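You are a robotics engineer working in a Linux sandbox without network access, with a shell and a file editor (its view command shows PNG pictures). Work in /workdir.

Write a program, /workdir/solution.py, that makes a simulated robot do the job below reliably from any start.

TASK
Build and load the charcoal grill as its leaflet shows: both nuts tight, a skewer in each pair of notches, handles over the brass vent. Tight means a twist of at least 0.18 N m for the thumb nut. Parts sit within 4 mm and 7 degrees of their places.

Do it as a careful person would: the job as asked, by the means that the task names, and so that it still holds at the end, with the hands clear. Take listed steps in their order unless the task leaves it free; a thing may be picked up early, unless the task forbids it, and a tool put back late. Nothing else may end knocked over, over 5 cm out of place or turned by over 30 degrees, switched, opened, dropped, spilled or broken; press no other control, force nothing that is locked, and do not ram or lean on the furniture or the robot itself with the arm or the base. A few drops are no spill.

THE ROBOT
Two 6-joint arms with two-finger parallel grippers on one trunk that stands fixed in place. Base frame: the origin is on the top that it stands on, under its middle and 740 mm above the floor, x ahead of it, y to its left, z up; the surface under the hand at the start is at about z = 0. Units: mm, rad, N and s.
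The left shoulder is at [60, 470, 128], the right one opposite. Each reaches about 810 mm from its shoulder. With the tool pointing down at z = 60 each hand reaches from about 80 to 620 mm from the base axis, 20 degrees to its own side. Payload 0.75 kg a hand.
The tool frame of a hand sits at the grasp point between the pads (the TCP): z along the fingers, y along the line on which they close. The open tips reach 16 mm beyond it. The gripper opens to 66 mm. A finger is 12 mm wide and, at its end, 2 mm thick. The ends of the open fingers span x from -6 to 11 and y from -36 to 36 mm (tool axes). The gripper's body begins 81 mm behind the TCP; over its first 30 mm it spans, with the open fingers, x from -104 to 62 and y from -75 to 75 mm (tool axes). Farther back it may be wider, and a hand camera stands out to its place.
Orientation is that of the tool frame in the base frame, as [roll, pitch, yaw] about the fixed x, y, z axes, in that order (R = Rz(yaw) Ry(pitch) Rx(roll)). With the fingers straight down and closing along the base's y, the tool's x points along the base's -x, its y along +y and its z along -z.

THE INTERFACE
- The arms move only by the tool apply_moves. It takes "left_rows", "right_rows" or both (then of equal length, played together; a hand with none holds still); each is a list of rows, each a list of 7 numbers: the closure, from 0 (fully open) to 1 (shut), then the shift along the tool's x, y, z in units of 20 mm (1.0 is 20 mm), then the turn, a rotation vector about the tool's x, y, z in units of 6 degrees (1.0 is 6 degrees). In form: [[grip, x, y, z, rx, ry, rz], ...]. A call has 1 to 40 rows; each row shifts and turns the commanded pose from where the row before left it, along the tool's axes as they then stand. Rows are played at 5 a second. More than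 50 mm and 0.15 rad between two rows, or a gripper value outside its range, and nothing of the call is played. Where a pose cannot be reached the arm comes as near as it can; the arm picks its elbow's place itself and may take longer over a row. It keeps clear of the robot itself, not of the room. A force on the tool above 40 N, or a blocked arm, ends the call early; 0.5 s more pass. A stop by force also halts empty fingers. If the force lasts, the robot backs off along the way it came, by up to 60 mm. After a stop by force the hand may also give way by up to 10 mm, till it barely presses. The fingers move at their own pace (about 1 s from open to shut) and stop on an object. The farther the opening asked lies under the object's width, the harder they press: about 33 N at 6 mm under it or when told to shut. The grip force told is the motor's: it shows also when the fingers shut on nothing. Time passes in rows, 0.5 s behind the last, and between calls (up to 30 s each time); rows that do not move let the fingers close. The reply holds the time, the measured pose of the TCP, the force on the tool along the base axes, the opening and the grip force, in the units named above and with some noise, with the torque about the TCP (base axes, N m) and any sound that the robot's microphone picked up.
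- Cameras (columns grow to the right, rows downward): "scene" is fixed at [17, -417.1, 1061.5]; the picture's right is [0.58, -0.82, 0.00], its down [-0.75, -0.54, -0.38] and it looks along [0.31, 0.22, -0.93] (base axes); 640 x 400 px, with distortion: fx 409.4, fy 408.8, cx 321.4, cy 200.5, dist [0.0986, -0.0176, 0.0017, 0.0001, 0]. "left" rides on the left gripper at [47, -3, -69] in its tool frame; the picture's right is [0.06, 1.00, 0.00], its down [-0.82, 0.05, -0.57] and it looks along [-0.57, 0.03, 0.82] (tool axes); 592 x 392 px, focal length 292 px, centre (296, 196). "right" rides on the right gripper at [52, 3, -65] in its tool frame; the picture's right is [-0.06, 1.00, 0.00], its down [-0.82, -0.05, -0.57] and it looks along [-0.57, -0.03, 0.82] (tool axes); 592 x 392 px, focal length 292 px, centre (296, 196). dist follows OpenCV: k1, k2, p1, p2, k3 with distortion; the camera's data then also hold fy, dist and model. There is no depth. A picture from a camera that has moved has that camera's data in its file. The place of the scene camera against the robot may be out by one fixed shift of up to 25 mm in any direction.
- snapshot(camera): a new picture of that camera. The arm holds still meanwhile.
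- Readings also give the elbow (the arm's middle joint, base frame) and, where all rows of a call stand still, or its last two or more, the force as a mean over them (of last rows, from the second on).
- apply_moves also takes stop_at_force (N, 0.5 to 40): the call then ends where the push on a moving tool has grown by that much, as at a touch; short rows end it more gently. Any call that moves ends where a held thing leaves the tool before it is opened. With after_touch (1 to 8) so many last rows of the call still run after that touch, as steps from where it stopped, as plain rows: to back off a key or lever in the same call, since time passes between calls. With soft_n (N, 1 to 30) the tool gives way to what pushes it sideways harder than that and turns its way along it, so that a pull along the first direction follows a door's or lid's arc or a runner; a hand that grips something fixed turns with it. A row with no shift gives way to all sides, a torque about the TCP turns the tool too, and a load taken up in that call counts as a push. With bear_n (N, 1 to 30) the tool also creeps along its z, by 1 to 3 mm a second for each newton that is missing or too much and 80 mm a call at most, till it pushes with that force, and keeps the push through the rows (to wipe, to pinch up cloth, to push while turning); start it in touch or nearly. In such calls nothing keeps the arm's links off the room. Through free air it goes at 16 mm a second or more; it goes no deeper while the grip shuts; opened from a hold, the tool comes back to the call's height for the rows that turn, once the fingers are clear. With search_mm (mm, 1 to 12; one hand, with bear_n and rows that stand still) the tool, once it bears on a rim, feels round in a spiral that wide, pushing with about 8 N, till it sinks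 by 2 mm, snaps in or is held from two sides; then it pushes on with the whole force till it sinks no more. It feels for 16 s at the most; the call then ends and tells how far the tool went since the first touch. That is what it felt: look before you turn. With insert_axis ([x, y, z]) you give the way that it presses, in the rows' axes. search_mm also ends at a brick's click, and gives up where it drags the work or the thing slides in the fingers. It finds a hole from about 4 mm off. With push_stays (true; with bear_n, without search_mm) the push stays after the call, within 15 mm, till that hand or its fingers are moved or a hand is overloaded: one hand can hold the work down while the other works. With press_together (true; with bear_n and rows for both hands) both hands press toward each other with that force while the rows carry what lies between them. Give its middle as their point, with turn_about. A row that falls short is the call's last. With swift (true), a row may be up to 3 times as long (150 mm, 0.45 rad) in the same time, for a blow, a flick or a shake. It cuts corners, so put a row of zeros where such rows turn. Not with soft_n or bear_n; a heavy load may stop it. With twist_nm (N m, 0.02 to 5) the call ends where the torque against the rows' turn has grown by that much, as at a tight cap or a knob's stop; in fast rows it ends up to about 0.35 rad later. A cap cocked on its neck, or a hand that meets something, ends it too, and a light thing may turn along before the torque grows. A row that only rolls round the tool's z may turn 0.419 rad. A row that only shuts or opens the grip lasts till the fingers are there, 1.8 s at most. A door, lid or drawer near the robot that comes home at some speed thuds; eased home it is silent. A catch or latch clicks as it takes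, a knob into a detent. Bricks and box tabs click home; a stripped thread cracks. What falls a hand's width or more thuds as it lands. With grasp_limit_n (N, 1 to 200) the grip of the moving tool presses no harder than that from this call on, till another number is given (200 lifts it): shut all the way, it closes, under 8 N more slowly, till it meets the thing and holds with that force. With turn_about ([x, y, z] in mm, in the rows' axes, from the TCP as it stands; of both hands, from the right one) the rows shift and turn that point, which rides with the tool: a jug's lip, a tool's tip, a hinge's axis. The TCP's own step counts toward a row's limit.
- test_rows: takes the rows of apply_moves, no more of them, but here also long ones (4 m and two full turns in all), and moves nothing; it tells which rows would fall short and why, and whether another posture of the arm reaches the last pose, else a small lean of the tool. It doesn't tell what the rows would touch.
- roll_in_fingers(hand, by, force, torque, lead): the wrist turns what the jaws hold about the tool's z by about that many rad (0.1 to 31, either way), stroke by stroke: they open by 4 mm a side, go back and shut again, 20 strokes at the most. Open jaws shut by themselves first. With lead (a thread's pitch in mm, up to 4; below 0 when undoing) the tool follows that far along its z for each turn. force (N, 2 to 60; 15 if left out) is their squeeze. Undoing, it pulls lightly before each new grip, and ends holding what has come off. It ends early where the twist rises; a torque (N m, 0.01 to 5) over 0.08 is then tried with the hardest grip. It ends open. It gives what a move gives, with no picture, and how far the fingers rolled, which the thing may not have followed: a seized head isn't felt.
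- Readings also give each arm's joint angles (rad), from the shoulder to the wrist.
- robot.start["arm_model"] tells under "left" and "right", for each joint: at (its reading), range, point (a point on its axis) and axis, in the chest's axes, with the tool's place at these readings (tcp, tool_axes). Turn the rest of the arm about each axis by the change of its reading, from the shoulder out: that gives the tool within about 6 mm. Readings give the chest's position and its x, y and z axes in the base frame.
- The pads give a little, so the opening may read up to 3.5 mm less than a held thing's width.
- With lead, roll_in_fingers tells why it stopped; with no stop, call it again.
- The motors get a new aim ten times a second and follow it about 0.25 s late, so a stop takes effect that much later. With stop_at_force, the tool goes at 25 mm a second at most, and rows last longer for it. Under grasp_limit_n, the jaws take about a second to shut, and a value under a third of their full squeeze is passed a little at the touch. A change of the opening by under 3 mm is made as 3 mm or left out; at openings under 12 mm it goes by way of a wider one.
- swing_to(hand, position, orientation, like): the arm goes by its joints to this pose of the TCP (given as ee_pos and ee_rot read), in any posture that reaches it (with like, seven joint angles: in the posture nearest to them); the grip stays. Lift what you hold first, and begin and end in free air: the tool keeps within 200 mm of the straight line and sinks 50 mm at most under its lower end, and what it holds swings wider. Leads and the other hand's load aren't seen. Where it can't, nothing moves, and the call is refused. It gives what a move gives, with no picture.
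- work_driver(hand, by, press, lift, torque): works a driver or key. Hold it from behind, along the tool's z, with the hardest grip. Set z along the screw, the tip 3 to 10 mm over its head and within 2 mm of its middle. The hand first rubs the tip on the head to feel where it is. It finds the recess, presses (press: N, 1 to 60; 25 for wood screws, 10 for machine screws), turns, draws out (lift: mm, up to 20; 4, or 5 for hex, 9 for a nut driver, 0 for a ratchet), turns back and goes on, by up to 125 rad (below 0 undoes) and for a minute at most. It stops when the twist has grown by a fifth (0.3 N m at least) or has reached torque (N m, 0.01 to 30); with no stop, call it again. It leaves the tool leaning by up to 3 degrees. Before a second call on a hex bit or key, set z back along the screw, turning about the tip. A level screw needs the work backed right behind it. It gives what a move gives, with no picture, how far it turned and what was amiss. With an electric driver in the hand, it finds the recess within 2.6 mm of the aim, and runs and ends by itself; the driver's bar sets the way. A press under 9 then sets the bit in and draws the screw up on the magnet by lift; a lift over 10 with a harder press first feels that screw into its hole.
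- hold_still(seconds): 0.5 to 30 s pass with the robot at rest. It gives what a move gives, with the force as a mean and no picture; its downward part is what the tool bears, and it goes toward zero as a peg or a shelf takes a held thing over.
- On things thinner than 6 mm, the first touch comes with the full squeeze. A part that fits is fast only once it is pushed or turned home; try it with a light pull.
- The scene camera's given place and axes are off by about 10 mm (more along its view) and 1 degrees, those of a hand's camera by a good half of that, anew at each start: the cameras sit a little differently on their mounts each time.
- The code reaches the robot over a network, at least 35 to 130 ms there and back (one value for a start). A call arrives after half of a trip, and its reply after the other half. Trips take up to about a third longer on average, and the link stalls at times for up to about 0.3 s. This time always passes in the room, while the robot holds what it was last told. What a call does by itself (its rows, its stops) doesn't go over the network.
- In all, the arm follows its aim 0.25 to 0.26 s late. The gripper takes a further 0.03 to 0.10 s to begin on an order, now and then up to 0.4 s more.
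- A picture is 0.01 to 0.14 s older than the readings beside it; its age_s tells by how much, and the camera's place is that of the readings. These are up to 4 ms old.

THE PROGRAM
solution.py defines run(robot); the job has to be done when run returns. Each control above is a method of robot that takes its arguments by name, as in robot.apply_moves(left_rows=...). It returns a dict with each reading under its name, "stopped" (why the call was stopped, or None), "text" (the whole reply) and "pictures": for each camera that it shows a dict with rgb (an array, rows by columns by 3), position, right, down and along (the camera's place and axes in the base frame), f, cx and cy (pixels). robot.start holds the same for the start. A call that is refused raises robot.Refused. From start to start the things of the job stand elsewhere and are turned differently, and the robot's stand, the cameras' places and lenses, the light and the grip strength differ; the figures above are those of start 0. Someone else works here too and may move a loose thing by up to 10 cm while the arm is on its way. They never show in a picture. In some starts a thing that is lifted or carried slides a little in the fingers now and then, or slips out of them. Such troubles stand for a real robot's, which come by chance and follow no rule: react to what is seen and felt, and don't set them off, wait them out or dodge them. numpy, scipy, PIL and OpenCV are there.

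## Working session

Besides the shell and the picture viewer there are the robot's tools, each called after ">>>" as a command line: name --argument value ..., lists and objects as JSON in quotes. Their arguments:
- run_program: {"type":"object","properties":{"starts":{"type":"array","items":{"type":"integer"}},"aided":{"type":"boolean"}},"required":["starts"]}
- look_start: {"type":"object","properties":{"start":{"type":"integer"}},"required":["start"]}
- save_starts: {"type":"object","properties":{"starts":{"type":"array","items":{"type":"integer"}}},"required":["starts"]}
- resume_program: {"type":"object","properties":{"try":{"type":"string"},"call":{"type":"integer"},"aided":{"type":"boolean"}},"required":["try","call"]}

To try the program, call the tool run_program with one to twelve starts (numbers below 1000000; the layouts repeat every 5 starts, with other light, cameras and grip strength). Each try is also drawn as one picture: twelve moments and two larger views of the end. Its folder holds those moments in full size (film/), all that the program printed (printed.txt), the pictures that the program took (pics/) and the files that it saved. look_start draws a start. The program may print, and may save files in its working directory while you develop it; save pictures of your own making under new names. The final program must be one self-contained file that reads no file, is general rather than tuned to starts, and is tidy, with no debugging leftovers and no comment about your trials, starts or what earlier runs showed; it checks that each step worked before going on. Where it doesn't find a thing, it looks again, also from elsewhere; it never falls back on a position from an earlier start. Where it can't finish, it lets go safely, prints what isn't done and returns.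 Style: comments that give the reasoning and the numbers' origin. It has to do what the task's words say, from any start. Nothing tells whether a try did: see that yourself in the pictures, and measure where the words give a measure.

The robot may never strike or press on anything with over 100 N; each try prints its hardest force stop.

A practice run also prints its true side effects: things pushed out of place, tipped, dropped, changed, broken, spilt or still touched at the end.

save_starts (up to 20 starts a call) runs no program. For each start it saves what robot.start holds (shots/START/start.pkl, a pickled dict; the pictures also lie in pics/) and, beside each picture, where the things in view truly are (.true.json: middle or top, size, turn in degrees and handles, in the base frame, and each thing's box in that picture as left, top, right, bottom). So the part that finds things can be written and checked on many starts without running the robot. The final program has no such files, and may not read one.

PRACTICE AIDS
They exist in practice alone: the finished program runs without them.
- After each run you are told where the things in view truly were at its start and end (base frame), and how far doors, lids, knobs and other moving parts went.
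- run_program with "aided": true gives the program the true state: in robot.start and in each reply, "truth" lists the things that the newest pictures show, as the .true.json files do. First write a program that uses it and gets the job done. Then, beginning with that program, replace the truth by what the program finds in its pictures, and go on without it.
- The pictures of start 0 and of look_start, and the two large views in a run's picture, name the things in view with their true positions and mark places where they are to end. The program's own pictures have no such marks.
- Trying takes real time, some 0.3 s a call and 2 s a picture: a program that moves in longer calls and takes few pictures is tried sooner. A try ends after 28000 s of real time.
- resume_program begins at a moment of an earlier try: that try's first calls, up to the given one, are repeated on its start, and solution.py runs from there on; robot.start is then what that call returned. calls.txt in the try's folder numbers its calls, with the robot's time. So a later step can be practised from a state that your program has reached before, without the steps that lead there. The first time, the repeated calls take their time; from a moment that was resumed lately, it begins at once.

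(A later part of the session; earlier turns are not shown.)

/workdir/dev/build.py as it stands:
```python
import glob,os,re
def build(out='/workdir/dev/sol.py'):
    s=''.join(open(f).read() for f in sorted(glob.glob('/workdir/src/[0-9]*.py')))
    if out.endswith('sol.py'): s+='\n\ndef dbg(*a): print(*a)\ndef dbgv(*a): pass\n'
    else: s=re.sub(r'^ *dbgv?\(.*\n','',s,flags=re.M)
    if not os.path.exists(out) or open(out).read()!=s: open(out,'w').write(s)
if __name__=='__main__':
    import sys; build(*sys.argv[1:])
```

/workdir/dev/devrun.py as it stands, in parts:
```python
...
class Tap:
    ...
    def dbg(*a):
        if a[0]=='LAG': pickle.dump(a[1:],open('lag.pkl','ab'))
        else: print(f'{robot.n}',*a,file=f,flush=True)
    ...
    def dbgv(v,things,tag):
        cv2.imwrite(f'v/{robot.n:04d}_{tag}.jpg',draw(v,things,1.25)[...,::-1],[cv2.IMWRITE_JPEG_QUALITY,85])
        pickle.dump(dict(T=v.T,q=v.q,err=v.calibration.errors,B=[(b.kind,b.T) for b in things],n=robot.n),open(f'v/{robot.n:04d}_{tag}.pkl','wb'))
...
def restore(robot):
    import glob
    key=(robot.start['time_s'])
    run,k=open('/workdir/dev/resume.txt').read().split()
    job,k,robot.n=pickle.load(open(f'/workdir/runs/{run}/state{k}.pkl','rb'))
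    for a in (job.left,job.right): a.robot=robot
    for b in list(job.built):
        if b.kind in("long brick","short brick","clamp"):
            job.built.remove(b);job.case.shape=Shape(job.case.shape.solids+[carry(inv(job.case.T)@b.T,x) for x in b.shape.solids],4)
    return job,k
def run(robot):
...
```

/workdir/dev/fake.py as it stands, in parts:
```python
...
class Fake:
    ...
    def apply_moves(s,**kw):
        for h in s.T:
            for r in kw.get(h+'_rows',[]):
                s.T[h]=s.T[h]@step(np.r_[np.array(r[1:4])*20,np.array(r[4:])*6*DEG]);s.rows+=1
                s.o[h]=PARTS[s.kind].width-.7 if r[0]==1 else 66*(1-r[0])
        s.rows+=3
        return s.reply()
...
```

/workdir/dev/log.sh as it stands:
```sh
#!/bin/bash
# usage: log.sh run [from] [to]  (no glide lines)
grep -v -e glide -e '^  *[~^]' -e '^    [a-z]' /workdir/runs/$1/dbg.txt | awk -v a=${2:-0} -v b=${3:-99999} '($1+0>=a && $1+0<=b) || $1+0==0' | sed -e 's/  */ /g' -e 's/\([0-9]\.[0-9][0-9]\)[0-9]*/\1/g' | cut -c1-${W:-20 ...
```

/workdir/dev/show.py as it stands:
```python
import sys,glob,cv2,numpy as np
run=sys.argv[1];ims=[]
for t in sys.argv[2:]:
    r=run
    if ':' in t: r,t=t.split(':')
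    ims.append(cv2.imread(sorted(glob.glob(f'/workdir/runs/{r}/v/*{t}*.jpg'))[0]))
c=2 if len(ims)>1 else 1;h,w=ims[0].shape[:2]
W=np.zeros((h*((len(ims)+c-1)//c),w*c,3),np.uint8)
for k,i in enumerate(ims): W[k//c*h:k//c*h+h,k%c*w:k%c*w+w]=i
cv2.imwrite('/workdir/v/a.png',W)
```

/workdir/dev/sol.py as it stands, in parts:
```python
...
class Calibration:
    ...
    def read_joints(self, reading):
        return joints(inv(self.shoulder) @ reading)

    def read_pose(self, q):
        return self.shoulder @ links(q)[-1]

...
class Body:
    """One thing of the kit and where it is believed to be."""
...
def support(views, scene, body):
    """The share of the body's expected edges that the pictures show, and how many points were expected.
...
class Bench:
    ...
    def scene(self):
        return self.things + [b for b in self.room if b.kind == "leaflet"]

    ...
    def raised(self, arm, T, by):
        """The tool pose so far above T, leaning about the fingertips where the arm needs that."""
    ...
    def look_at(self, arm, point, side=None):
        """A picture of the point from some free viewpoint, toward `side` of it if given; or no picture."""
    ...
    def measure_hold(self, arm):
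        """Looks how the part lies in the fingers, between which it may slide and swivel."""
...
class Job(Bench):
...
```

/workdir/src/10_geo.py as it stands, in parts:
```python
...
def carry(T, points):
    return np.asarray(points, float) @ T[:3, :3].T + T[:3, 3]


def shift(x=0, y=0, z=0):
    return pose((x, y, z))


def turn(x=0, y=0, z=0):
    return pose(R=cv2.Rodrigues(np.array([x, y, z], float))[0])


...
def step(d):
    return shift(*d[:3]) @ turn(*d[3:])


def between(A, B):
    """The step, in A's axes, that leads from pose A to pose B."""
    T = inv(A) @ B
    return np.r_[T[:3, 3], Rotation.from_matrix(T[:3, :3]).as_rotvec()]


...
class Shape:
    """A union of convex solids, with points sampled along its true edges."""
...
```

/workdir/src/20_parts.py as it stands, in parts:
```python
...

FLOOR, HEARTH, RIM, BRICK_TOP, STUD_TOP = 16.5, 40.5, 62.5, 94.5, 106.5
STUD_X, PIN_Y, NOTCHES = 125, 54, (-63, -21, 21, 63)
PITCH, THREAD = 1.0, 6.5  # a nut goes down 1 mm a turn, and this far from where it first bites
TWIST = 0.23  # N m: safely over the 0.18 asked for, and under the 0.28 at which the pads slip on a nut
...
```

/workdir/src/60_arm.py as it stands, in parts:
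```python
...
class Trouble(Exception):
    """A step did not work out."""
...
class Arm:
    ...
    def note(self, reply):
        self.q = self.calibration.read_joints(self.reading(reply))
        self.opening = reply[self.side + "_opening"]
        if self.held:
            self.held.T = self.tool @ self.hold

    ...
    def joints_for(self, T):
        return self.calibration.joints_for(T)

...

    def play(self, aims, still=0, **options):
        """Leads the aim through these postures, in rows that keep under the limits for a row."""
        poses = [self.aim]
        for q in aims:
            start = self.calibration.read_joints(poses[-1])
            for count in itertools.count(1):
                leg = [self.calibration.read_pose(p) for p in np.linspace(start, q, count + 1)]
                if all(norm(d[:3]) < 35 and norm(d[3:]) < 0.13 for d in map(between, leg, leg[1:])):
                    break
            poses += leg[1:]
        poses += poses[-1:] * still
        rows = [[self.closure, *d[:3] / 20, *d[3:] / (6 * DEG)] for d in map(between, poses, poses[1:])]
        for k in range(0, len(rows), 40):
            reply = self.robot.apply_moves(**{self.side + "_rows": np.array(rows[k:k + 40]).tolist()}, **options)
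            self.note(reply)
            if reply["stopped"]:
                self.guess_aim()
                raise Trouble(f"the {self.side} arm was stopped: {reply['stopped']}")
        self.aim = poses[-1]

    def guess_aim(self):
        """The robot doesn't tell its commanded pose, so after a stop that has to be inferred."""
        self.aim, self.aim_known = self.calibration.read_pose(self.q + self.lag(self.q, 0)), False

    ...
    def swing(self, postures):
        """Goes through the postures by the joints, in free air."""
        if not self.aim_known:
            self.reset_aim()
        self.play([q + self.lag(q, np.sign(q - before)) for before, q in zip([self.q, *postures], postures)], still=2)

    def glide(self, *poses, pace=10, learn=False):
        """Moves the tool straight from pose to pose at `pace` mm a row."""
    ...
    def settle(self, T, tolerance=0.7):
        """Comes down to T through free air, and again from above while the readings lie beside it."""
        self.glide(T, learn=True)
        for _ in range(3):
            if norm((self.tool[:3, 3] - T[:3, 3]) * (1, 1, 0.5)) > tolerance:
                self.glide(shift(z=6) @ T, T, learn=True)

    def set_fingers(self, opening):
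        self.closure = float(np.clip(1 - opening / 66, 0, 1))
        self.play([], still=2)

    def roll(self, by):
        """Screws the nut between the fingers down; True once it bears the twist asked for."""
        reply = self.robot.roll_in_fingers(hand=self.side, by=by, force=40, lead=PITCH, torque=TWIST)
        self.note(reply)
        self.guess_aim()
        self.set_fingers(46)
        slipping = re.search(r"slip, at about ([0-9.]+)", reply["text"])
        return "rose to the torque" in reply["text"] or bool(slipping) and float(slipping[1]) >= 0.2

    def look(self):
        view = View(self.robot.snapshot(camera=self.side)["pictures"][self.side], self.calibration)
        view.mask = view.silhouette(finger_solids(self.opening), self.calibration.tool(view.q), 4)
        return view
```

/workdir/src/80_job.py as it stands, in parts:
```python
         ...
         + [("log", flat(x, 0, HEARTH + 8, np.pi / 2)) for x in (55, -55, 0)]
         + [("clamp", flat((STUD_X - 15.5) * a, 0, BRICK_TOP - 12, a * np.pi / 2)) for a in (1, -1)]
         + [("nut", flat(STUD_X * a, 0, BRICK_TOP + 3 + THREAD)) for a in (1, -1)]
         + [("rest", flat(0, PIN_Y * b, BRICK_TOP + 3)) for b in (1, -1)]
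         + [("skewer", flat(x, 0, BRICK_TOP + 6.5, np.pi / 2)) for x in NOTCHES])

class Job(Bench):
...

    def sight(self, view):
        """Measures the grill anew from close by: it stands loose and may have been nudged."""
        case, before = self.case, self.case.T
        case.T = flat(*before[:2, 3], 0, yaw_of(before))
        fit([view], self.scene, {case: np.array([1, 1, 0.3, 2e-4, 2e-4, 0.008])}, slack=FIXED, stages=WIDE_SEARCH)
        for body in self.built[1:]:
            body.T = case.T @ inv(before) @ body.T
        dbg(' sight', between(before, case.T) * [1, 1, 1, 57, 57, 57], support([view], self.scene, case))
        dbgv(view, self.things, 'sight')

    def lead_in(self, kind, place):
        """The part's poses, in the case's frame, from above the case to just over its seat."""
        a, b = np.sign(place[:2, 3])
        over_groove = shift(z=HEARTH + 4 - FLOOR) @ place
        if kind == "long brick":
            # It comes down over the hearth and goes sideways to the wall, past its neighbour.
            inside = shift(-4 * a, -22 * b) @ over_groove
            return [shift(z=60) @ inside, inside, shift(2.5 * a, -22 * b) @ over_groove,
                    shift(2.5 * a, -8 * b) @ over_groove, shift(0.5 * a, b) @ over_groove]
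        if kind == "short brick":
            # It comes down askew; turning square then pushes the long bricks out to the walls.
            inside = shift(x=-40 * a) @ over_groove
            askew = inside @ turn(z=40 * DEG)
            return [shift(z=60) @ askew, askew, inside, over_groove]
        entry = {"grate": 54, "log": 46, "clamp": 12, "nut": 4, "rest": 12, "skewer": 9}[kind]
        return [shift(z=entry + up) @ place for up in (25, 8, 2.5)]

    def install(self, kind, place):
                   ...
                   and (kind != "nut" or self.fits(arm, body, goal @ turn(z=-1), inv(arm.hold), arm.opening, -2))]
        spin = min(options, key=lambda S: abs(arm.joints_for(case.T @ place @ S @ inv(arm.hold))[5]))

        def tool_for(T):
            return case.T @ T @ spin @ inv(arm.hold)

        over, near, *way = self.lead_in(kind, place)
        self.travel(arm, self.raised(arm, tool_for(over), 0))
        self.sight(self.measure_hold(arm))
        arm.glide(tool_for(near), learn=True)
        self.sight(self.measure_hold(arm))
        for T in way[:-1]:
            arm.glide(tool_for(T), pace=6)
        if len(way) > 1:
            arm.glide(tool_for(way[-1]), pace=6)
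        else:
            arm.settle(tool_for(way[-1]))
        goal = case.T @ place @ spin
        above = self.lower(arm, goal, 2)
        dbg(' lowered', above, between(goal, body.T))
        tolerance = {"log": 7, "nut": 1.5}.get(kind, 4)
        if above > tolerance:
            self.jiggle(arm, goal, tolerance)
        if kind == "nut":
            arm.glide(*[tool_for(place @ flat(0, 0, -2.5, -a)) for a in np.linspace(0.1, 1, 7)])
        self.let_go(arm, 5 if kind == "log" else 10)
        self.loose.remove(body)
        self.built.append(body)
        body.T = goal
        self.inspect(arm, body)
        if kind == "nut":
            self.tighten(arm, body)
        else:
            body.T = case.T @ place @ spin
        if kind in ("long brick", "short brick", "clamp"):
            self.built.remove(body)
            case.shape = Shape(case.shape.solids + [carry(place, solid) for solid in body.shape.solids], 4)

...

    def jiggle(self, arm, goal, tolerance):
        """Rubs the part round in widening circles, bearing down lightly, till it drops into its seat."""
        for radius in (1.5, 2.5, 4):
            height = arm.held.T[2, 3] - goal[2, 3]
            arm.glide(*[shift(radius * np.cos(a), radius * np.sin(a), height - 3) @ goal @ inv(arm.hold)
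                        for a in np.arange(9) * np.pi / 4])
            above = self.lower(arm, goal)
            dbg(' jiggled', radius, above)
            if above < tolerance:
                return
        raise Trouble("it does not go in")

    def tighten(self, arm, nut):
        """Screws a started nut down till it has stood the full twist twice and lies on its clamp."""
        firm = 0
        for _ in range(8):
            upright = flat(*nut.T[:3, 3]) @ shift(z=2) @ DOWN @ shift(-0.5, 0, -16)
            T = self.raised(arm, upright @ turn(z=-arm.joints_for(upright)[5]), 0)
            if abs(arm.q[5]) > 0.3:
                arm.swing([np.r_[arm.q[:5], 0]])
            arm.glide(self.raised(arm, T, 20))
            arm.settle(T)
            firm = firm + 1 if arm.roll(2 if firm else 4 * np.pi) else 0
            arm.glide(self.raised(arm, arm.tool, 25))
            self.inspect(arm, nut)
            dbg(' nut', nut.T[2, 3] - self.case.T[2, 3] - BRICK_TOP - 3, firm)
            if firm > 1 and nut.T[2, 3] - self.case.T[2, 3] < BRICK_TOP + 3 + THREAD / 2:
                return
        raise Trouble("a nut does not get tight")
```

```bash
cd /workdir && tail -22 runs/026_start21/dbg.txt | head -8 | cut -c1-150; ls runs/026_start21/film; tail -8 runs/026_start21/calls.txt; tail -5 runs/026_start21/printed.txt
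```

```text
670    glide [1.4 0.1 4.9] [ 0.  -0.3 -0. ] [ 2.3  3.9 10.1  0.3 -8.   2.9] [-1.  1. -1.  1.  1.  1.]
671    glide [-0.4  0.5  2.1] [-0.  -0.5  0.1] [-0.9  5.8 -2.5 -0.6  4.6 -3.2] [ 1.  1.  1.  0. -1.  1.]
672    glide [ 0.  -0.6 -0.9] [ 0.1 -0.1  0.1] [-0.5  2.8 -7.5  2.5  6.7 -3.3] [-0.  1.  1. -0. -1.  0.]
673    glide [-0.1  0.3  0.5] [ 0.1 -0.2 -0.1] [-1.   2.2 -1.8  1.4  3.6  0.4] [-0.  1.  1. -0. -1.  0.]
674 !! roll_in_fingers ['fingers rolled: 4.52', 'strokes: 7', 'stopped: the arm has no room for the strokes']
675 Traceback (most recent call last):
  File "/workdir/dev/devrun.py", line 51, in run
    try: job.install(kind,place);break
00_1188s.png
01_1306s.png
02_1306s.png
03_1387s.png
04_1387s.png
05_1460s.png
06_1460s.png
07_1546s.png
08_1546s.png
09_1640s.png
10_1640s.png
11_1642s.png
668 1583.9 s snapshot
669 1587.2 s apply_moves
670 1589.1 s apply_moves
671 1590.7 s apply_moves
672 1592.1 s apply_moves
673 1593.5 s apply_moves
674 1640.1 s roll_in_fingers
675 1641.6 s apply_moves
```

View /workdir/runs/026_start21/film.png

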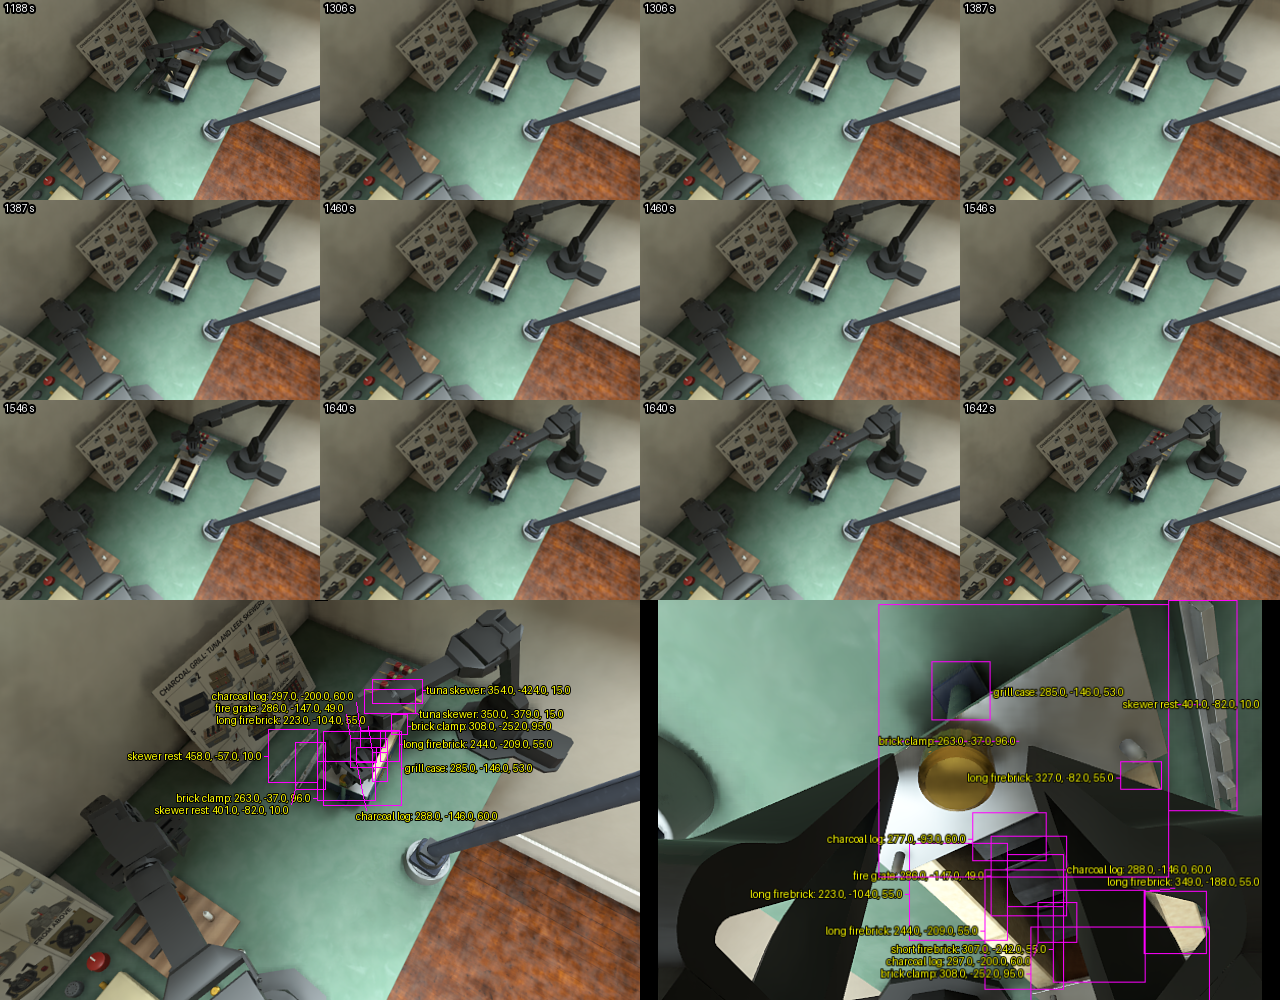

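```bash
cd /workdir && python - <<'EOF'
p='src/60_arm.py';s=open(p).read()
old=s[s.index("    def play(self"):s.index("    def guess_aim(self")]
new='''    def apply(self, rows, **options):
        """Plays steps of the aim as rows; returns why the robot stopped early, if it did."""
        rows = [[self.closure, *(d / np.repeat((20, 6 * DEG), 3)).tolist()] for d in rows]
        for k in range(0, len(rows), 40):
            reply = self.robot.apply_moves(**{self.side + "_rows": rows[k:k + 40]}, **options)
            self.note(reply)
            if reply["stopped"]:
                self.guess_aim()
                return reply["stopped"]
        return None

    def play(self, aims, still=0):
        """Leads the aim through these postures, in rows that keep under the limits for a row."""
        poses = [self.aim]
        for q in aims:
            start = self.calibration.read_joints(poses[-1])
            for count in itertools.count(1):
                leg = [self.calibration.read_pose(p) for p in np.linspace(start, q, count + 1)]
                if all(norm(d[:3]) < 35 and norm(d[3:]) < 0.13 for d in map(between, leg, leg[1:])):
                    break
            poses += leg[1:]
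        poses += poses[-1:] * still
        self.aim = poses[-1]
        stopped = self.apply(map(between, poses, poses[1:]))
        if stopped:
            raise Trouble(f"the {self.side} arm was stopped: {stopped}")

    def spin(self, to, lead=0.0, **options):
        """Turns the last joint alone to an angle, advancing by `lead` a turn; returns why it stopped early."""
        angle = to - self.calibration.read_joints(self.aim)[5]
        way, count = np.array([0, 0, lead * angle / (2 * np.pi), 0, 0, angle]), int(abs(angle) / 0.3) + 1
        self.aim = self.aim @ step(way)
        return self.apply([way / count] * count, **options)

'''
s=s.replace(old,new)
s=s.replace('''    def roll(self, by):
        """Screws the nut between the fingers down; True once it bears the twist asked for."""
        reply = self.robot.roll_in_fingers(hand=self.side, by=by,''','''    def twist(self):
        """Turns the nut between the fingers on a little; True if it bears the twist asked for."""
        reply = self.robot.roll_in_fingers(hand=self.side, by=2.0,''')
open(p,'w').write(s)
p='src/80_job.py';s=open(p).read()
old=s[s.index("    def sight(self"):s.index("    def lead_in(")]
new='''    def grill(self):
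        """Case, bricks and clamps as one body, and the rest of the scene."""
        firm = [b for b in self.built if b.kind in ("case", "long brick", "short brick", "clamp")]
        grill = Body("case", self.case.T)
        grill.shape = Shape([carry(inv(grill.T) @ b.T, solid) for b in firm for solid in b.shape.solids], 4)
        return grill, [b for b in self.scene if b not in firm]

    def grill_has_moved(self, view, place):
        grill, others = self.grill()
        fit([view], others, {grill: RESTING}, slack=FIXED, stages=WIDE_SEARCH)
        share, count = support([view], others, grill)
        dbg(' sight', between(self.case.T @ place, grill.T @ place) * [1, 1, 1, 57, 57, 57], share, count)
        return count > 40 and (share < 0.45 or norm(((grill.T - self.case.T) @ place)[:2, 3]) > 2.5)

    def locate_grill(self, views):
        """Measures the grill anew from two sides: it stands loose and may have been nudged."""
        views = views + [view for side in (1, -1)
                         for view in self.look_at(self.right, carry(self.case.T, (0, 0, 80)), side * self.case.T[:3, 0])]
        grill, others = self.grill()
        fit(views, others, {grill: RESTING}, slack=FIXED, stages=WIDE_SEARCH)
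        dbg(' grill', between(self.case.T, grill.T) * [1, 1, 1, 57, 57, 57], support(views, others, grill))
        move = grill.T @ inv(self.case.T)
        for body in self.built:
            body.T = move @ body.T
        return views

'''
s=s.replace(old,new)
s=s.replace("""        self.sight(self.measure_hold(arm))
        arm.glide(tool_for(near), learn=True)
        self.sight(self.measure_hold(arm))
""","""        self.grill_has_moved(self.measure_hold(arm), place)
        arm.glide(tool_for(near), learn=True)
        self.measure_hold(arm)
""")
old=s[s.index("        self.inspect(arm, body)\n"):s.index("    def jiggle(")]
new='''        if kind == "nut":
            self.tighten(arm, body)
        self.inspect(arm, body)
        if kind != "nut":
            body.T = case.T @ place @ spin

    def inspect(self, arm, body):
        views = self.locate_grill([arm.look()])
        goal = body.T
        fit(views, self.scene, {body: np.array([3, 3, 3, .05, .05, .05])}, slack=FIXED, stages=WIDE_SEARCH)
        dbg(' placed', body.kind, between(goal, body.T) * [1, 1, 1, 57, 57, 57], support(views, self.scene, body))
        for k, view in enumerate(views): dbgv(view, self.things, f'placed{k}')

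'''
s=s.replace(old,new)
s=s[:s.index("    def tighten(self")]+'''    def tighten(self, arm, nut):
        """Screws a started nut down till it lies on its clamp and has twice borne the full twist."""
        borne = 0
        for _ in range(8):
            view = arm.look()
            fit([view], self.scene, {nut: np.array([2, 2, 3, 1e-3, 1e-3, 1e-3])}, slack=FIXED, stages=WIDE_SEARCH)
            height = nut.T[2, 3] - CLAMP_TOP
            dbg(' nut', (inv(self.case.T) @ nut.T)[:3, 3], height, borne, support([view], self.scene, nut))
            dbgv(view, self.things, 'nut')
            if borne > 1 and height < THREAD / 2:
                return
            # The wrist's axis goes through the nut, as upright as the elbow's room allows.
            upright = shift(*nut.T[:3, 3] + (0, 0, 2)) @ DOWN @ shift(z=-16)
            T = self.raised(arm, upright @ turn(z=-arm.joints_for(upright)[5]), 0)
            arm.set_fingers(40)
            arm.swing([np.r_[arm.q[:5], 0]])
            arm.glide(self.raised(arm, T, 20))
            arm.settle(T)
            if borne or self.run_down(arm, nut):
                arm.spin(-1)
                borne = borne + 1 if arm.twist() else 0
            arm.glide(self.raised(arm, arm.tool @ turn(z=-arm.q[5] / 2), 25))
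        raise Trouble("a nut does not get tight")

    @staticmethod
    def run_down(arm, nut):
        """Turns the nut by up to three full strokes of the wrist; True if it begins to resist."""
        for _ in range(3):
            arm.spin(-2.7)
            arm.set_fingers(0)
            resists = arm.spin(2.7, PITCH, twist_nm=0.12)
            dbg('  stroke', arm.q[5], arm.opening, (arm.tool - nut.T)[:3, 3], resists)
            nut.T = shift(z=-PITCH * (arm.q[5] + 2.7) / (2 * np.pi)) @ nut.T
            arm.set_fingers(40)
            if resists:
                return True
        return False
'''
s=s.replace("BRICK_TOP + 3 + THREAD","CLAMP_TOP + THREAD").replace("PIN_Y * b, BRICK_TOP + 3)","PIN_Y * b, CLAMP_TOP)").replace("BRICK_TOP - 12, a","CLAMP_TOP - 15, a").replace("BRICK_TOP + 6.5","CLAMP_TOP + 3.5")
open(p,'w').write(s)
p='src/20_parts.py';s=open(p).read()
s=s.replace("FLOOR, HEARTH, RIM, BRICK_TOP, STUD_TOP = 16.5, 40.5, 62.5, 94.5, 106.5","FLOOR, HEARTH, RIM, BRICK_TOP, CLAMP_TOP, STUD_TOP = 16.5, 40.5, 62.5, 94.5, 98, 107")
s=s.replace("PITCH, THREAD = 1.0, 6.5","PITCH, THREAD = 1.0, 6.0")
open(p,'w').write(s)
p='dev/devrun.py';s=open(p).read()
a=s.index("    for b in list(job.built)");b=s.index("    return job,k")
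s=s[:a]+s[b:];open(p,'w').write(s)
EOF
cd dev; python fake.py "[21]" "[0]"
```

```text
(no output)
```

>>> resume_program --try "021_start21" --call 573

```text
start 21: the program ran to its end; ended at 1879 s after 347 calls; force stops 0; side effects: grill skewer3 broken; picture: runs/027_start21/film.png
truly, at the start (base frame, mm): grill case middle [286.0, -145.0, 53.0], turned -78.0 degrees; long firebrick middle [182.0, 18.0, 39.0], turned 6.0 degrees; long firebrick middle [187.0, 81.0, 39.0], turned -29.0 degrees; long firebrick middle [460.0, 85.0, 39.0], turned -5.0 degrees; long firebrick middle [365.0, 133.0, 39.0], turned 1.0 degrees; short firebrick middle [159.0, 186.0, 39.0], turned 18.0 degrees; short firebrick middle [437.0, 221.0, 39.0], turned -21.0 degrees; fire grate middle [527.0, -399.0, 9.0], turned -82.0 degrees; charcoal log middle [496.0, 6.0, 13.0], turned 5.0 degrees; charcoal log middle [504.0, -94.0, 13.0], turned 5.0 degrees; charcoal log middle [515.0, -245.0, 13.0], turned 20.0 degrees; brick clamp middle [172.0, 288.0, 14.0], turned -65.0 degrees; brick clamp middle [382.0, 326.0, 14.0], turned -87.0 degrees; skewer rest middle [401.0, -82.0, 10.0], turned -79.0 degrees; skewer rest middle [458.0, -57.0, 10.0], turned -88.0 degrees; tuna skewer middle [350.0, -379.0, 15.0], turned -85.0 degrees
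truly, at the end (base frame, mm): grill case middle [284.0, -146.0, 53.0], turned -78.0 degrees; long firebrick middle [348.0, -188.0, 55.0], turned 102.0 degrees; long firebrick middle [325.0, -82.0, 55.0], turned -78.0 degrees; long firebrick middle [222.0, -105.0, 55.0], turned -78.0 degrees; long firebrick middle [244.0, -210.0, 55.0], turned 102.0 degrees; short firebrick middle [306.0, -242.0, 55.0], turned -168.0 degrees; fire grate middle [285.0, -148.0, 49.0], turned -78.0 degrees; charcoal log middle [276.0, -94.0, 60.0], turned -78.0 degrees; charcoal log middle [297.0, -200.0, 60.0], turned -78.0 degrees; charcoal log middle [287.0, -147.0, 60.0], turned -78.0 degrees; brick clamp middle [308.0, -253.0, 95.0], turned -78.0 degrees; brick clamp middle [262.0, -38.0, 95.0], turned 101.0 degrees; skewer rest middle [338.0, -136.0, 107.0], turned -78.0 degrees; skewer rest middle [233.0, -157.0, 107.0], turned -78.0 degrees; tuna skewer middle [256.0, -89.0, 110.0], turned -79.0 degrees; tuna skewer middle [264.0, -130.0, 110.0], turned -79.0 degrees
```

```bash
cd /workdir && W=150 dev/log.sh 027_start21 580 | grep -v "hold nut"
```

```text
581 gripped nut 24.6
585 sight [ 0.4 -0.1 0. -0. -0. 0.7] 0.70 123
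592 lowered 0.16 [0. 0. 0.2 0. 0. 0. ]
596 nut [125.2 -0.4 104.2] 6.25 0 (0.90, 84)
606 stroke 2.68 23.8 [-0. -0.6 15.5] None
610 stroke 2.68 24.9 [ 0.2 -0.4 15.8] None
614 stroke 2.68 23.9 [-0.3 -0.7 15.8] None
617 nut [125.1 -0.6 102.5] 4.53 0 (0.78, 85)
627 stroke 2.68 24.8 [-0.3 -0.7 16.7] None
631 stroke 2.69 23.9 [-0.1 -0.5 16.5] None
635 stroke 2.68 24.9 [-1.5 -1.9 16.4] None
638 nut [125.5 -1.4 100. ] 1.99 0 (0.79, 86)
648 !! apply_moves ['stopped in row 19 (right hand): the torque grew by the amount asked; the commanded pose is now the measured one']
648 stroke 1.97 24.1 [ 0.1 -0.1 16.3] stopped in row 19 (right hand): the torque grew by the amount asked; the commanded pose is now the measured one
651 !! roll_in_fingers ['fingers rolled: 0.0', 'strokes: 2', 'stopped: the twist at the wrist rose to the torque asked for']
654 nut [125.2 -1.2 99.3] 1.33 1 (0.91, 86)
664 !! roll_in_fingers ['fingers rolled: 0.19', 'strokes: 2', 'stopped: the twist at the wrist rose to the torque asked for']
667 nut [125.3 -1. 99. ] 0.97 2 (0.91, 85)
673 grill [-0.2 -0.2 -0. 0. 0. -0.2] (0.84, 1428)
673 placed nut [-0.1 0.5 -0.2 -0.3 -0.8 0.1] (0.91, 165)
673 == STEP 13 nut t 1404.9 real 314 cpu 3
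673 grip right 46 [-15. 0.]
676 check nut [ 0.2 0.9 0. -0. 0. -0.1] [('nut', 0.87, 86), ('skewer', 0.0, 0)]
680 gripped nut 24.3
684 sight [-0.7 -0.9 0. -0. 0. -0.5] 0.67 128
691 lowered -0.40 [ 0.2 0.4 -0.4 0. -0. -0. ]
695 nut [-124.5 -0.4 104.9] 6.91 0 (0.82, 84)
702 stroke 2.68 24.0 [-0.4 -2.4 12.6] None
706 stroke 2.68 24.9 [-0.5 -2. 12.7] None
710 stroke 2.69 23.9 [-0.6 -1. 12.7] None
713 nut [-124.3 -1.2 101.8] 3.81 0 (0.78, 85)
723 stroke 2.68 24.9 [ 0.1 -2.3 15.1] None
727 stroke 2.69 24.0 [-1.1 -2.1 14. ] None
731 stroke 2.68 24.9 [-1.1 -0.9 14.2] None
734 nut [-124. -2.2 99. ] 1.02 0 (0.78, 86)
744 !! apply_moves ['stopped in row 19 (right hand): the torque grew by the amount asked; the commanded pose is now the measured one']
744 stroke 2.07 24.1 [-0.5 0.6 17.4] stopped in row 19 (right hand): the torque grew by the amount asked; the commanded pose is now the measured one
747 !! roll_in_fingers ['fingers rolled: 0.0', 'strokes: 2', 'stopped: the twist at the wrist rose to the torque asked for']
750 nut [-124.5 -2.2 98.5] 0.48 1 (0.78, 86)
760 !! roll_in_fingers ['fingers rolled: 0.19', 'strokes: 2', 'stopped: the twist at the wrist rose to the torque asked for']
763 nut [-124.4 -2.3 98.6] 0.63 2 (0.92, 85)
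769 grill [ 0.6 -1.1 -0. 0. -0. 0.4] (0.72, 1158)
769 placed nut [ 0.9 1.7 0.1 -0.6 0.7 -0.4] (0.91, 140)
769 == STEP 14 rest t 1615.1 real 642 cpu 6
769 grip right 22 [-0. 0.]
772 check rest [ 0.2 -0.2 -0. -0. 0. -0. ] [('rest', 0.67, 175), ('rest', 0.96, 217)]
778 gripped rest 13.2
780 hold rest [ 2.2 -0.1 -1.7 0.4 -1.1 0.4] 0.79 196 13.2
782 hold rest [-1.4 -0.1 1.5 0.4 1. -0.1] 0.86 197 13.2
782 sight [-0.4 0.7 -0. 0. 0. 0.4] 0.78 119
784 hold rest [ 0. 0.1 0.3 0.1 -0. 0. ] 0.88 197 13.2
790 lowered -0.82 [-0. -0.5 -0.8 -0. -0. 0. ]
797 grill [-0.2 0.3 -0. 0. -0. 0.1] (0.77, 996)
797 placed rest [-1.2 -0.6 -1.3 -0.5 0.2 0.1] (0.78, 645)
797 == STEP 15 rest t 1659.0 real 696 cpu 8
797 grip right 34 [-0. 0.]
800 check rest [ 0.1 -0. -0. -0. 0. -0. ] [('rest', 0.89, 204)]
805 gripped rest 13.2
807 hold rest [ 1.9 -0.4 -1.1 0.3 -1. -0.1] 0.78 199 13.2
809 hold rest [-0.7 -0.2 0.7 -0.2 0.4 0.1] 0.82 190 13.2
809 sight [-0.8 -0.9 -0. -0. -0. -0.7] 0.61 104
811 hold rest [-0.6 0.3 -0.8 -0.3 0.1 -0.1] 0.87 190 13.2
814 lowered -1.13 [-0. -0. -1.1 0. -0. -0. ]
821 grill [-0.5 -0.3 0. -0. 0. -0.1] (0.80, 871)
821 placed rest [-0.1 1. 0.2 3.5 -2. 0. ] (0.72, 758)
821 == STEP 16 skewer t 1698.6 real 734 cpu 9
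821 grip right 30 [-0. 0.]
824 check skewer [ 1.4 0.3 -0. -0. 0. 0. ] [('skewer', 0.7, 152), ('skewer', 0.86, 200), ('skewer', 0.66, 109), ('skewer', 0.56, 74)]
827 gripped skewer 6.0
829 hold skewer [ 0.5 0.4 -0.1 -0.1 -0.5 0.4] 0.52 99 6.0
831 hold skewer [-0. 0.9 0.2 -0.1 0.1 0.9] 0.82 98 6.0
831 sight [-0.3 -0.4 0. -0. 0. 0.3] 0.64 396
833 hold skewer [-0.1 -0.2 -0.1 0.1 0.1 -0.1] 0.72 98 6.0
839 lowered -2.12 [ 0. 0. -2.1 -0. 0. -0. ]
846 grill [ 0.8 -0.4 0. -0. -0. -0. ] (0.85, 1025)
846 placed skewer [ -1.9 -5.9 -0.7 -21.1 0. -0.8] (0.51, 579)
846 == STEP 17 skewer t 1744.0 real 784 cpu 10
846 grip right 30 [-0. 0.]
849 check skewer [ 1.5 0.9 -0. -0. 0. 0. ] [('skewer', 0.81, 198), ('skewer', 0.54, 100), ('skewer', 0.61, 125)]
852 gripped skewer 6.3
854 hold skewer [ 1.7 0.2 -0.5 -0.1 -0.9 0.2] 0.63 103 6.2
856 hold skewer [ 0.9 0.3 -0.1 -0. -0.4 0.6] 0.68 104 6.2
856 sight [ 0.4 0.3 0. -0. 0. 0.3] 0.71 442
858 hold skewer [-0.3 0.3 -0.2 -0.1 0.3 0.2] 0.84 101 6.2
863 lowered -1.40 [ 1. 0.9 -1.4 0. -0. -0. ]
870 grill [ 0. -0.1 0. -0. -0. 0.1] (0.80, 1111)
870 placed skewer [ -3.1 -4.1 -0.8 -10.1 0.7 0.1] (0.59, 643)
870 == STEP 18 skewer t 1788.1 real 830 cpu 11
870 grip right 30 [-0. 0.]
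873 check skewer [ 1.7 1.5 -0. 0. -0. 0. ] [('skewer', 0.55, 125), ('skewer', 0.83, 198)]
876 gripped skewer 6.3
878 hold skewer [ 1.6 0.6 0.2 -0.2 -0.8 0.5] 0.67 100 6.3
880 hold skewer [ 0.2 -0. -0.4 0. -0.1 0.6] 0.68 99 6.3
880 sight [ 0.7 -0.6 0. -0. 0. 0.4] 0.71 385
882 hold skewer [-0.1 0.7 -0.3 -0. -0.1 0. ] 0.81 99 6.3
886 lowered -2.12 [ 0.1 0.3 -2.1 0. -0. 0. ]
893 grill [-0.5 0.3 0. -0. -0. 0.3] (0.63, 845)
893 placed skewer [ -3.9 -5.5 -0.6 -15.7 0.4 -0.3] (0.60, 702)
893 == STEP 19 skewer t 1827.7 real 873 cpu 13
893 grip right 30 [ -0. -16.]
896 check skewer [ 1.9 1.2 -0. -0. 0. 0. ] [('skewer', 0.87, 168)]
902 gripped skewer 6.0
904 hold skewer [-0.8 0.4 1.8 -0.3 2.6 0.2] 0.38 96 5.9
906 hold skewer [-3.5 0.1 1.8 -0.2 0.8 0.8] 0.48 93 5.9
906 sight [ 0.6 -0.9 0. -0. 0. 0.2] 0.82 323
908 hold skewer [-0.2 0.5 -0.1 -0.4 0.1 0.4] 0.54 94 5.9
913 lowered -1.57 [ 2.2 0.8 -1.6 -0. 0. -0. ]
920 grill [ 0.4 -0.1 0. -0. -0. -0.3] (0.79, 888)
920 placed skewer [ 0.5 -2.2 -1.4 -4.1 0.9 -0.4] (0.66, 564)
```

```bash
cd /workdir && python dev/show.py 027_start21 0896_ch 0904_ho 0920_placed0 0920_placed1; cat runs/027_start21/printed.txt | tail; grep -n '!!' runs/027_start21/dbg.txt | tail -3 | cut -c1-150
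```

```text
108:744 !! apply_moves ['stopped in row 19 (right hand): the torque grew by the amount asked; the commanded pose is now the measured one']
110:747 !! roll_in_fingers ['fingers rolled: 0.0', 'strokes: 2', 'stopped: the twist at the wrist rose to the torque asked for']
118:760 !! roll_in_fingers ['fingers rolled: 0.192', 'strokes: 2', 'stopped: the twist at the wrist rose to the torque asked for']
```

View /workdir/v/a.png

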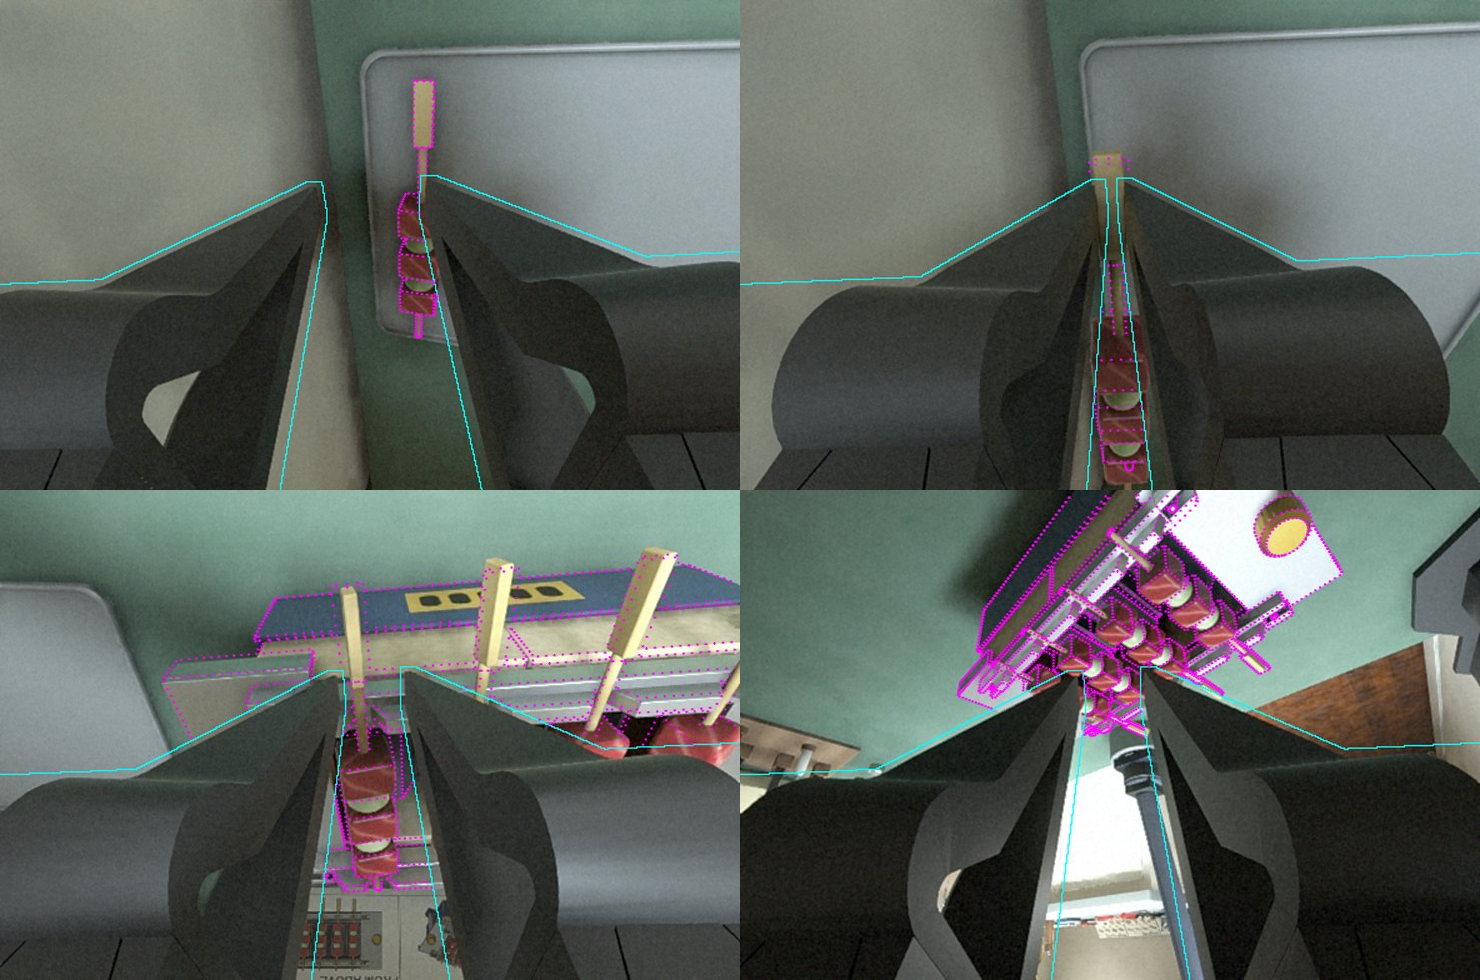

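```bash
cd /workdir && cat > dev/patch.py <<'EOF'
from h import *
def install(self,kind,place):
    r=self.right.robot
    for t in r.start.get('truth',[]):
        if 'skewer' in str(t): sol.dbg(t)
    raise Trouble('end')
Job.install=install
EOF
echo "027_start21 19" > dev/resume.txt; python dev/show.py 027_start21 0846_placed0 0846_placed1 0870_placed0 0893_placed0
```

```text
(no output)
```

>>> resume_program --try "027_start21" --call 893 --aided true

```text
start 21: the program ran to its end; ended at 1828 s after 0 calls; force stops 0; side effects: none; picture: runs/028_start21/film.png
truly, at the start (base frame, mm): grill case middle [286.0, -145.0, 53.0], turned -78.0 degrees; long firebrick middle [182.0, 18.0, 39.0], turned 6.0 degrees; long firebrick middle [187.0, 81.0, 39.0], turned -29.0 degrees; long firebrick middle [460.0, 85.0, 39.0], turned -5.0 degrees; long firebrick middle [365.0, 133.0, 39.0], turned 1.0 degrees; short firebrick middle [159.0, 186.0, 39.0], turned 18.0 degrees; short firebrick middle [437.0, 221.0, 39.0], turned -21.0 degrees; fire grate middle [527.0, -399.0, 9.0], turned -82.0 degrees; charcoal log middle [496.0, 6.0, 13.0], turned 5.0 degrees; charcoal log middle [504.0, -94.0, 13.0], turned 5.0 degrees; charcoal log middle [515.0, -245.0, 13.0], turned 20.0 degrees; brick clamp middle [172.0, 288.0, 14.0], turned -65.0 degrees; brick clamp middle [382.0, 326.0, 14.0], turned -87.0 degrees; skewer rest middle [401.0, -82.0, 10.0], turned -79.0 degrees; skewer rest middle [458.0, -57.0, 10.0], turned -88.0 degrees; tuna skewer middle [350.0, -379.0, 15.0], turned -85.0 degrees
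truly, at the end (base frame, mm): grill case middle [284.0, -146.0, 53.0], turned -78.0 degrees; long firebrick middle [348.0, -188.0, 55.0], turned 102.0 degrees; long firebrick middle [325.0, -82.0, 55.0], turned -78.0 degrees; long firebrick middle [222.0, -105.0, 55.0], turned -78.0 degrees; long firebrick middle [244.0, -210.0, 55.0], turned 102.0 degrees; short firebrick middle [306.0, -242.0, 55.0], turned -168.0 degrees; fire grate middle [285.0, -148.0, 49.0], turned -78.0 degrees; charcoal log middle [276.0, -94.0, 60.0], turned -78.0 degrees; charcoal log middle [297.0, -200.0, 60.0], turned -78.0 degrees; charcoal log middle [287.0, -147.0, 60.0], turned -78.0 degrees; brick clamp middle [308.0, -253.0, 95.0], turned -78.0 degrees; brick clamp middle [262.0, -38.0, 95.0], turned 101.0 degrees; skewer rest middle [338.0, -136.0, 107.0], turned -78.0 degrees; skewer rest middle [232.0, -158.0, 107.0], turned -78.0 degrees; tuna skewer middle [256.0, -89.0, 110.0], turned -79.0 degrees; tuna skewer middle [264.0, -131.0, 110.0], turned -78.0 degrees
```

```bash
cd /workdir && W=600 dev/log.sh 028_start21 | head
```

```text
893 == STEP 19 skewer t 0 real 0 cpu 1
893 {'name': 'skewer rest', 'centre': [338.0, -136.0, 107.0], 'size': [208.0, 14.0, 20.0], 'yaw': -78.0, 'tilt': 0, 'foot_top_z': [97.0, 117.0]}
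893 {'name': 'skewer rest', 'centre': [232.0, -158.0, 107.0], 'size': [208.0, 14.0, 20.0], 'yaw': -78.0, 'tilt': 0, 'foot_top_z': [97.0, 117.0]}
893 {'name': 'tuna skewer', 'centre': [256.0, -89.0, 110.0], 'size': [23.0, 168.0, 21.0], 'yaw': -79.0, 'tilt': 59, 'foot_top_z': [94.0, 125.0]}
893 {'name': 'tuna skewer', 'centre': [264.0, -131.0, 110.0], 'size': [23.0, 168.0, 21.0], 'yaw': -78.0, 'tilt': 80, 'foot_top_z': [97.0, 123.0]}
893 TROUBLE end
893 Traceback (most recent call last):
 File "/workdir/dev/devrun.py", line 48, in run
 File "/workdir/dev/patch.py", line 6, in install
sol.Trouble: end
```

View /workdir/v/a.png

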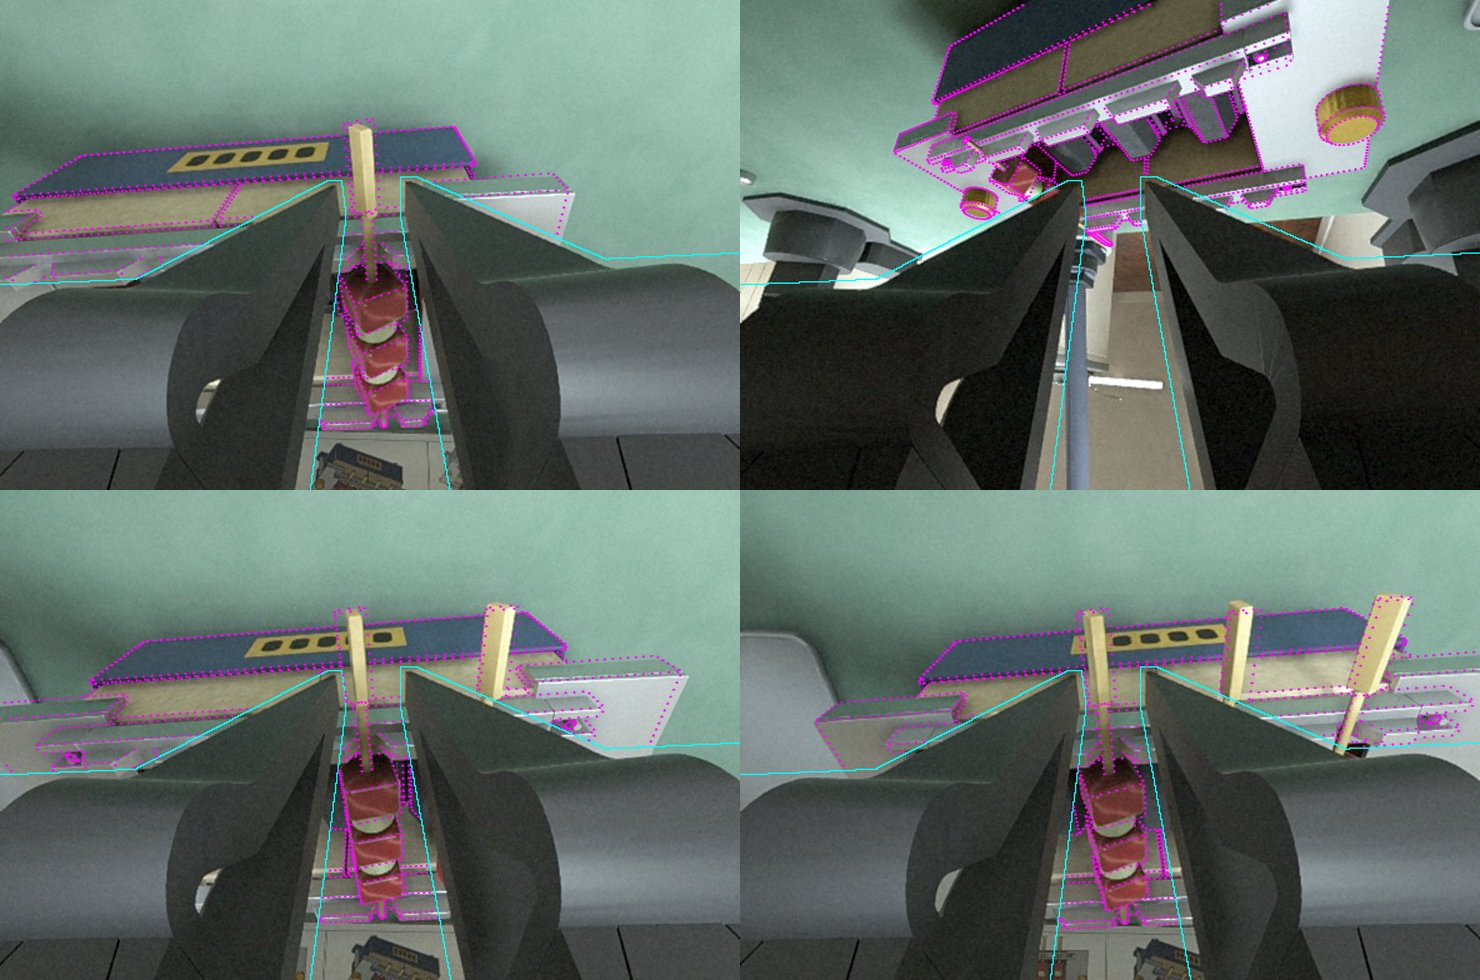

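```bash
cd /workdir && python - <<'EOF'
import glob,cv2,numpy as np
fs=sorted(glob.glob('runs/027_start21/pics/*right*.png'))[-28:]
ims=[cv2.resize(cv2.imread(fs[k])[90:392,245:345],None,fx=2.5,fy=2.5,interpolation=cv2.INTER_CUBIC) for k in (1,3,10,17,22,24)]
cv2.imwrite('v/a.png',(255*(np.hstack(ims)/255.)**.7).astype(np.uint8))
EOF
sed -n '/^896/,$p' runs/027_start21/dbg.txt | grep glide | cut -c1-50
```

```text
897    glide [-0.1  0.4  0.6] [-0.3 -0.   0. ] [ 2
898    glide [0.7 1.  3.3] [-0.1 -0.1 -0.2] [ -3.1
899    glide [1.8 0.5 3.3] [ 0.1 -0.3  0.1] [-3.2 
900    glide [1.  0.1 2.8] [-0.  -0.4 -0. ] [ 0.1 
901    glide [ 1.6 -0.   3.2] [ 0.2 -0.6 -0.3] [-2
903    glide [2.5 0.4 1.3] [-0.  -0.1  0.2] [-0.7 
907    glide [ 2.3 -0.4 -1.2] [ 0.1 -0.2  0.4] [ 5
909    glide [ 0.3  0.4 -2.1] [ 0.2  0.2 -0.1] [-0
910    glide [-0.3 -0.9 -3.6] [0.4 0.4 0.3] [ 1.  
911    glide [-0.6 -0.6 -1.7] [ 0.1  0.2 -0.1] [ 0
912    glide [-0.1 -0.4 -1.6] [ 0.  -0.1  0.2] [-0
913    glide [1.9 1.3 0.5] [0.1 0.  0. ] [ 2.8 -7.
915    glide [0.5 1.2 3.2] [-0.1  0.  -0.1] [ 0.8 
```

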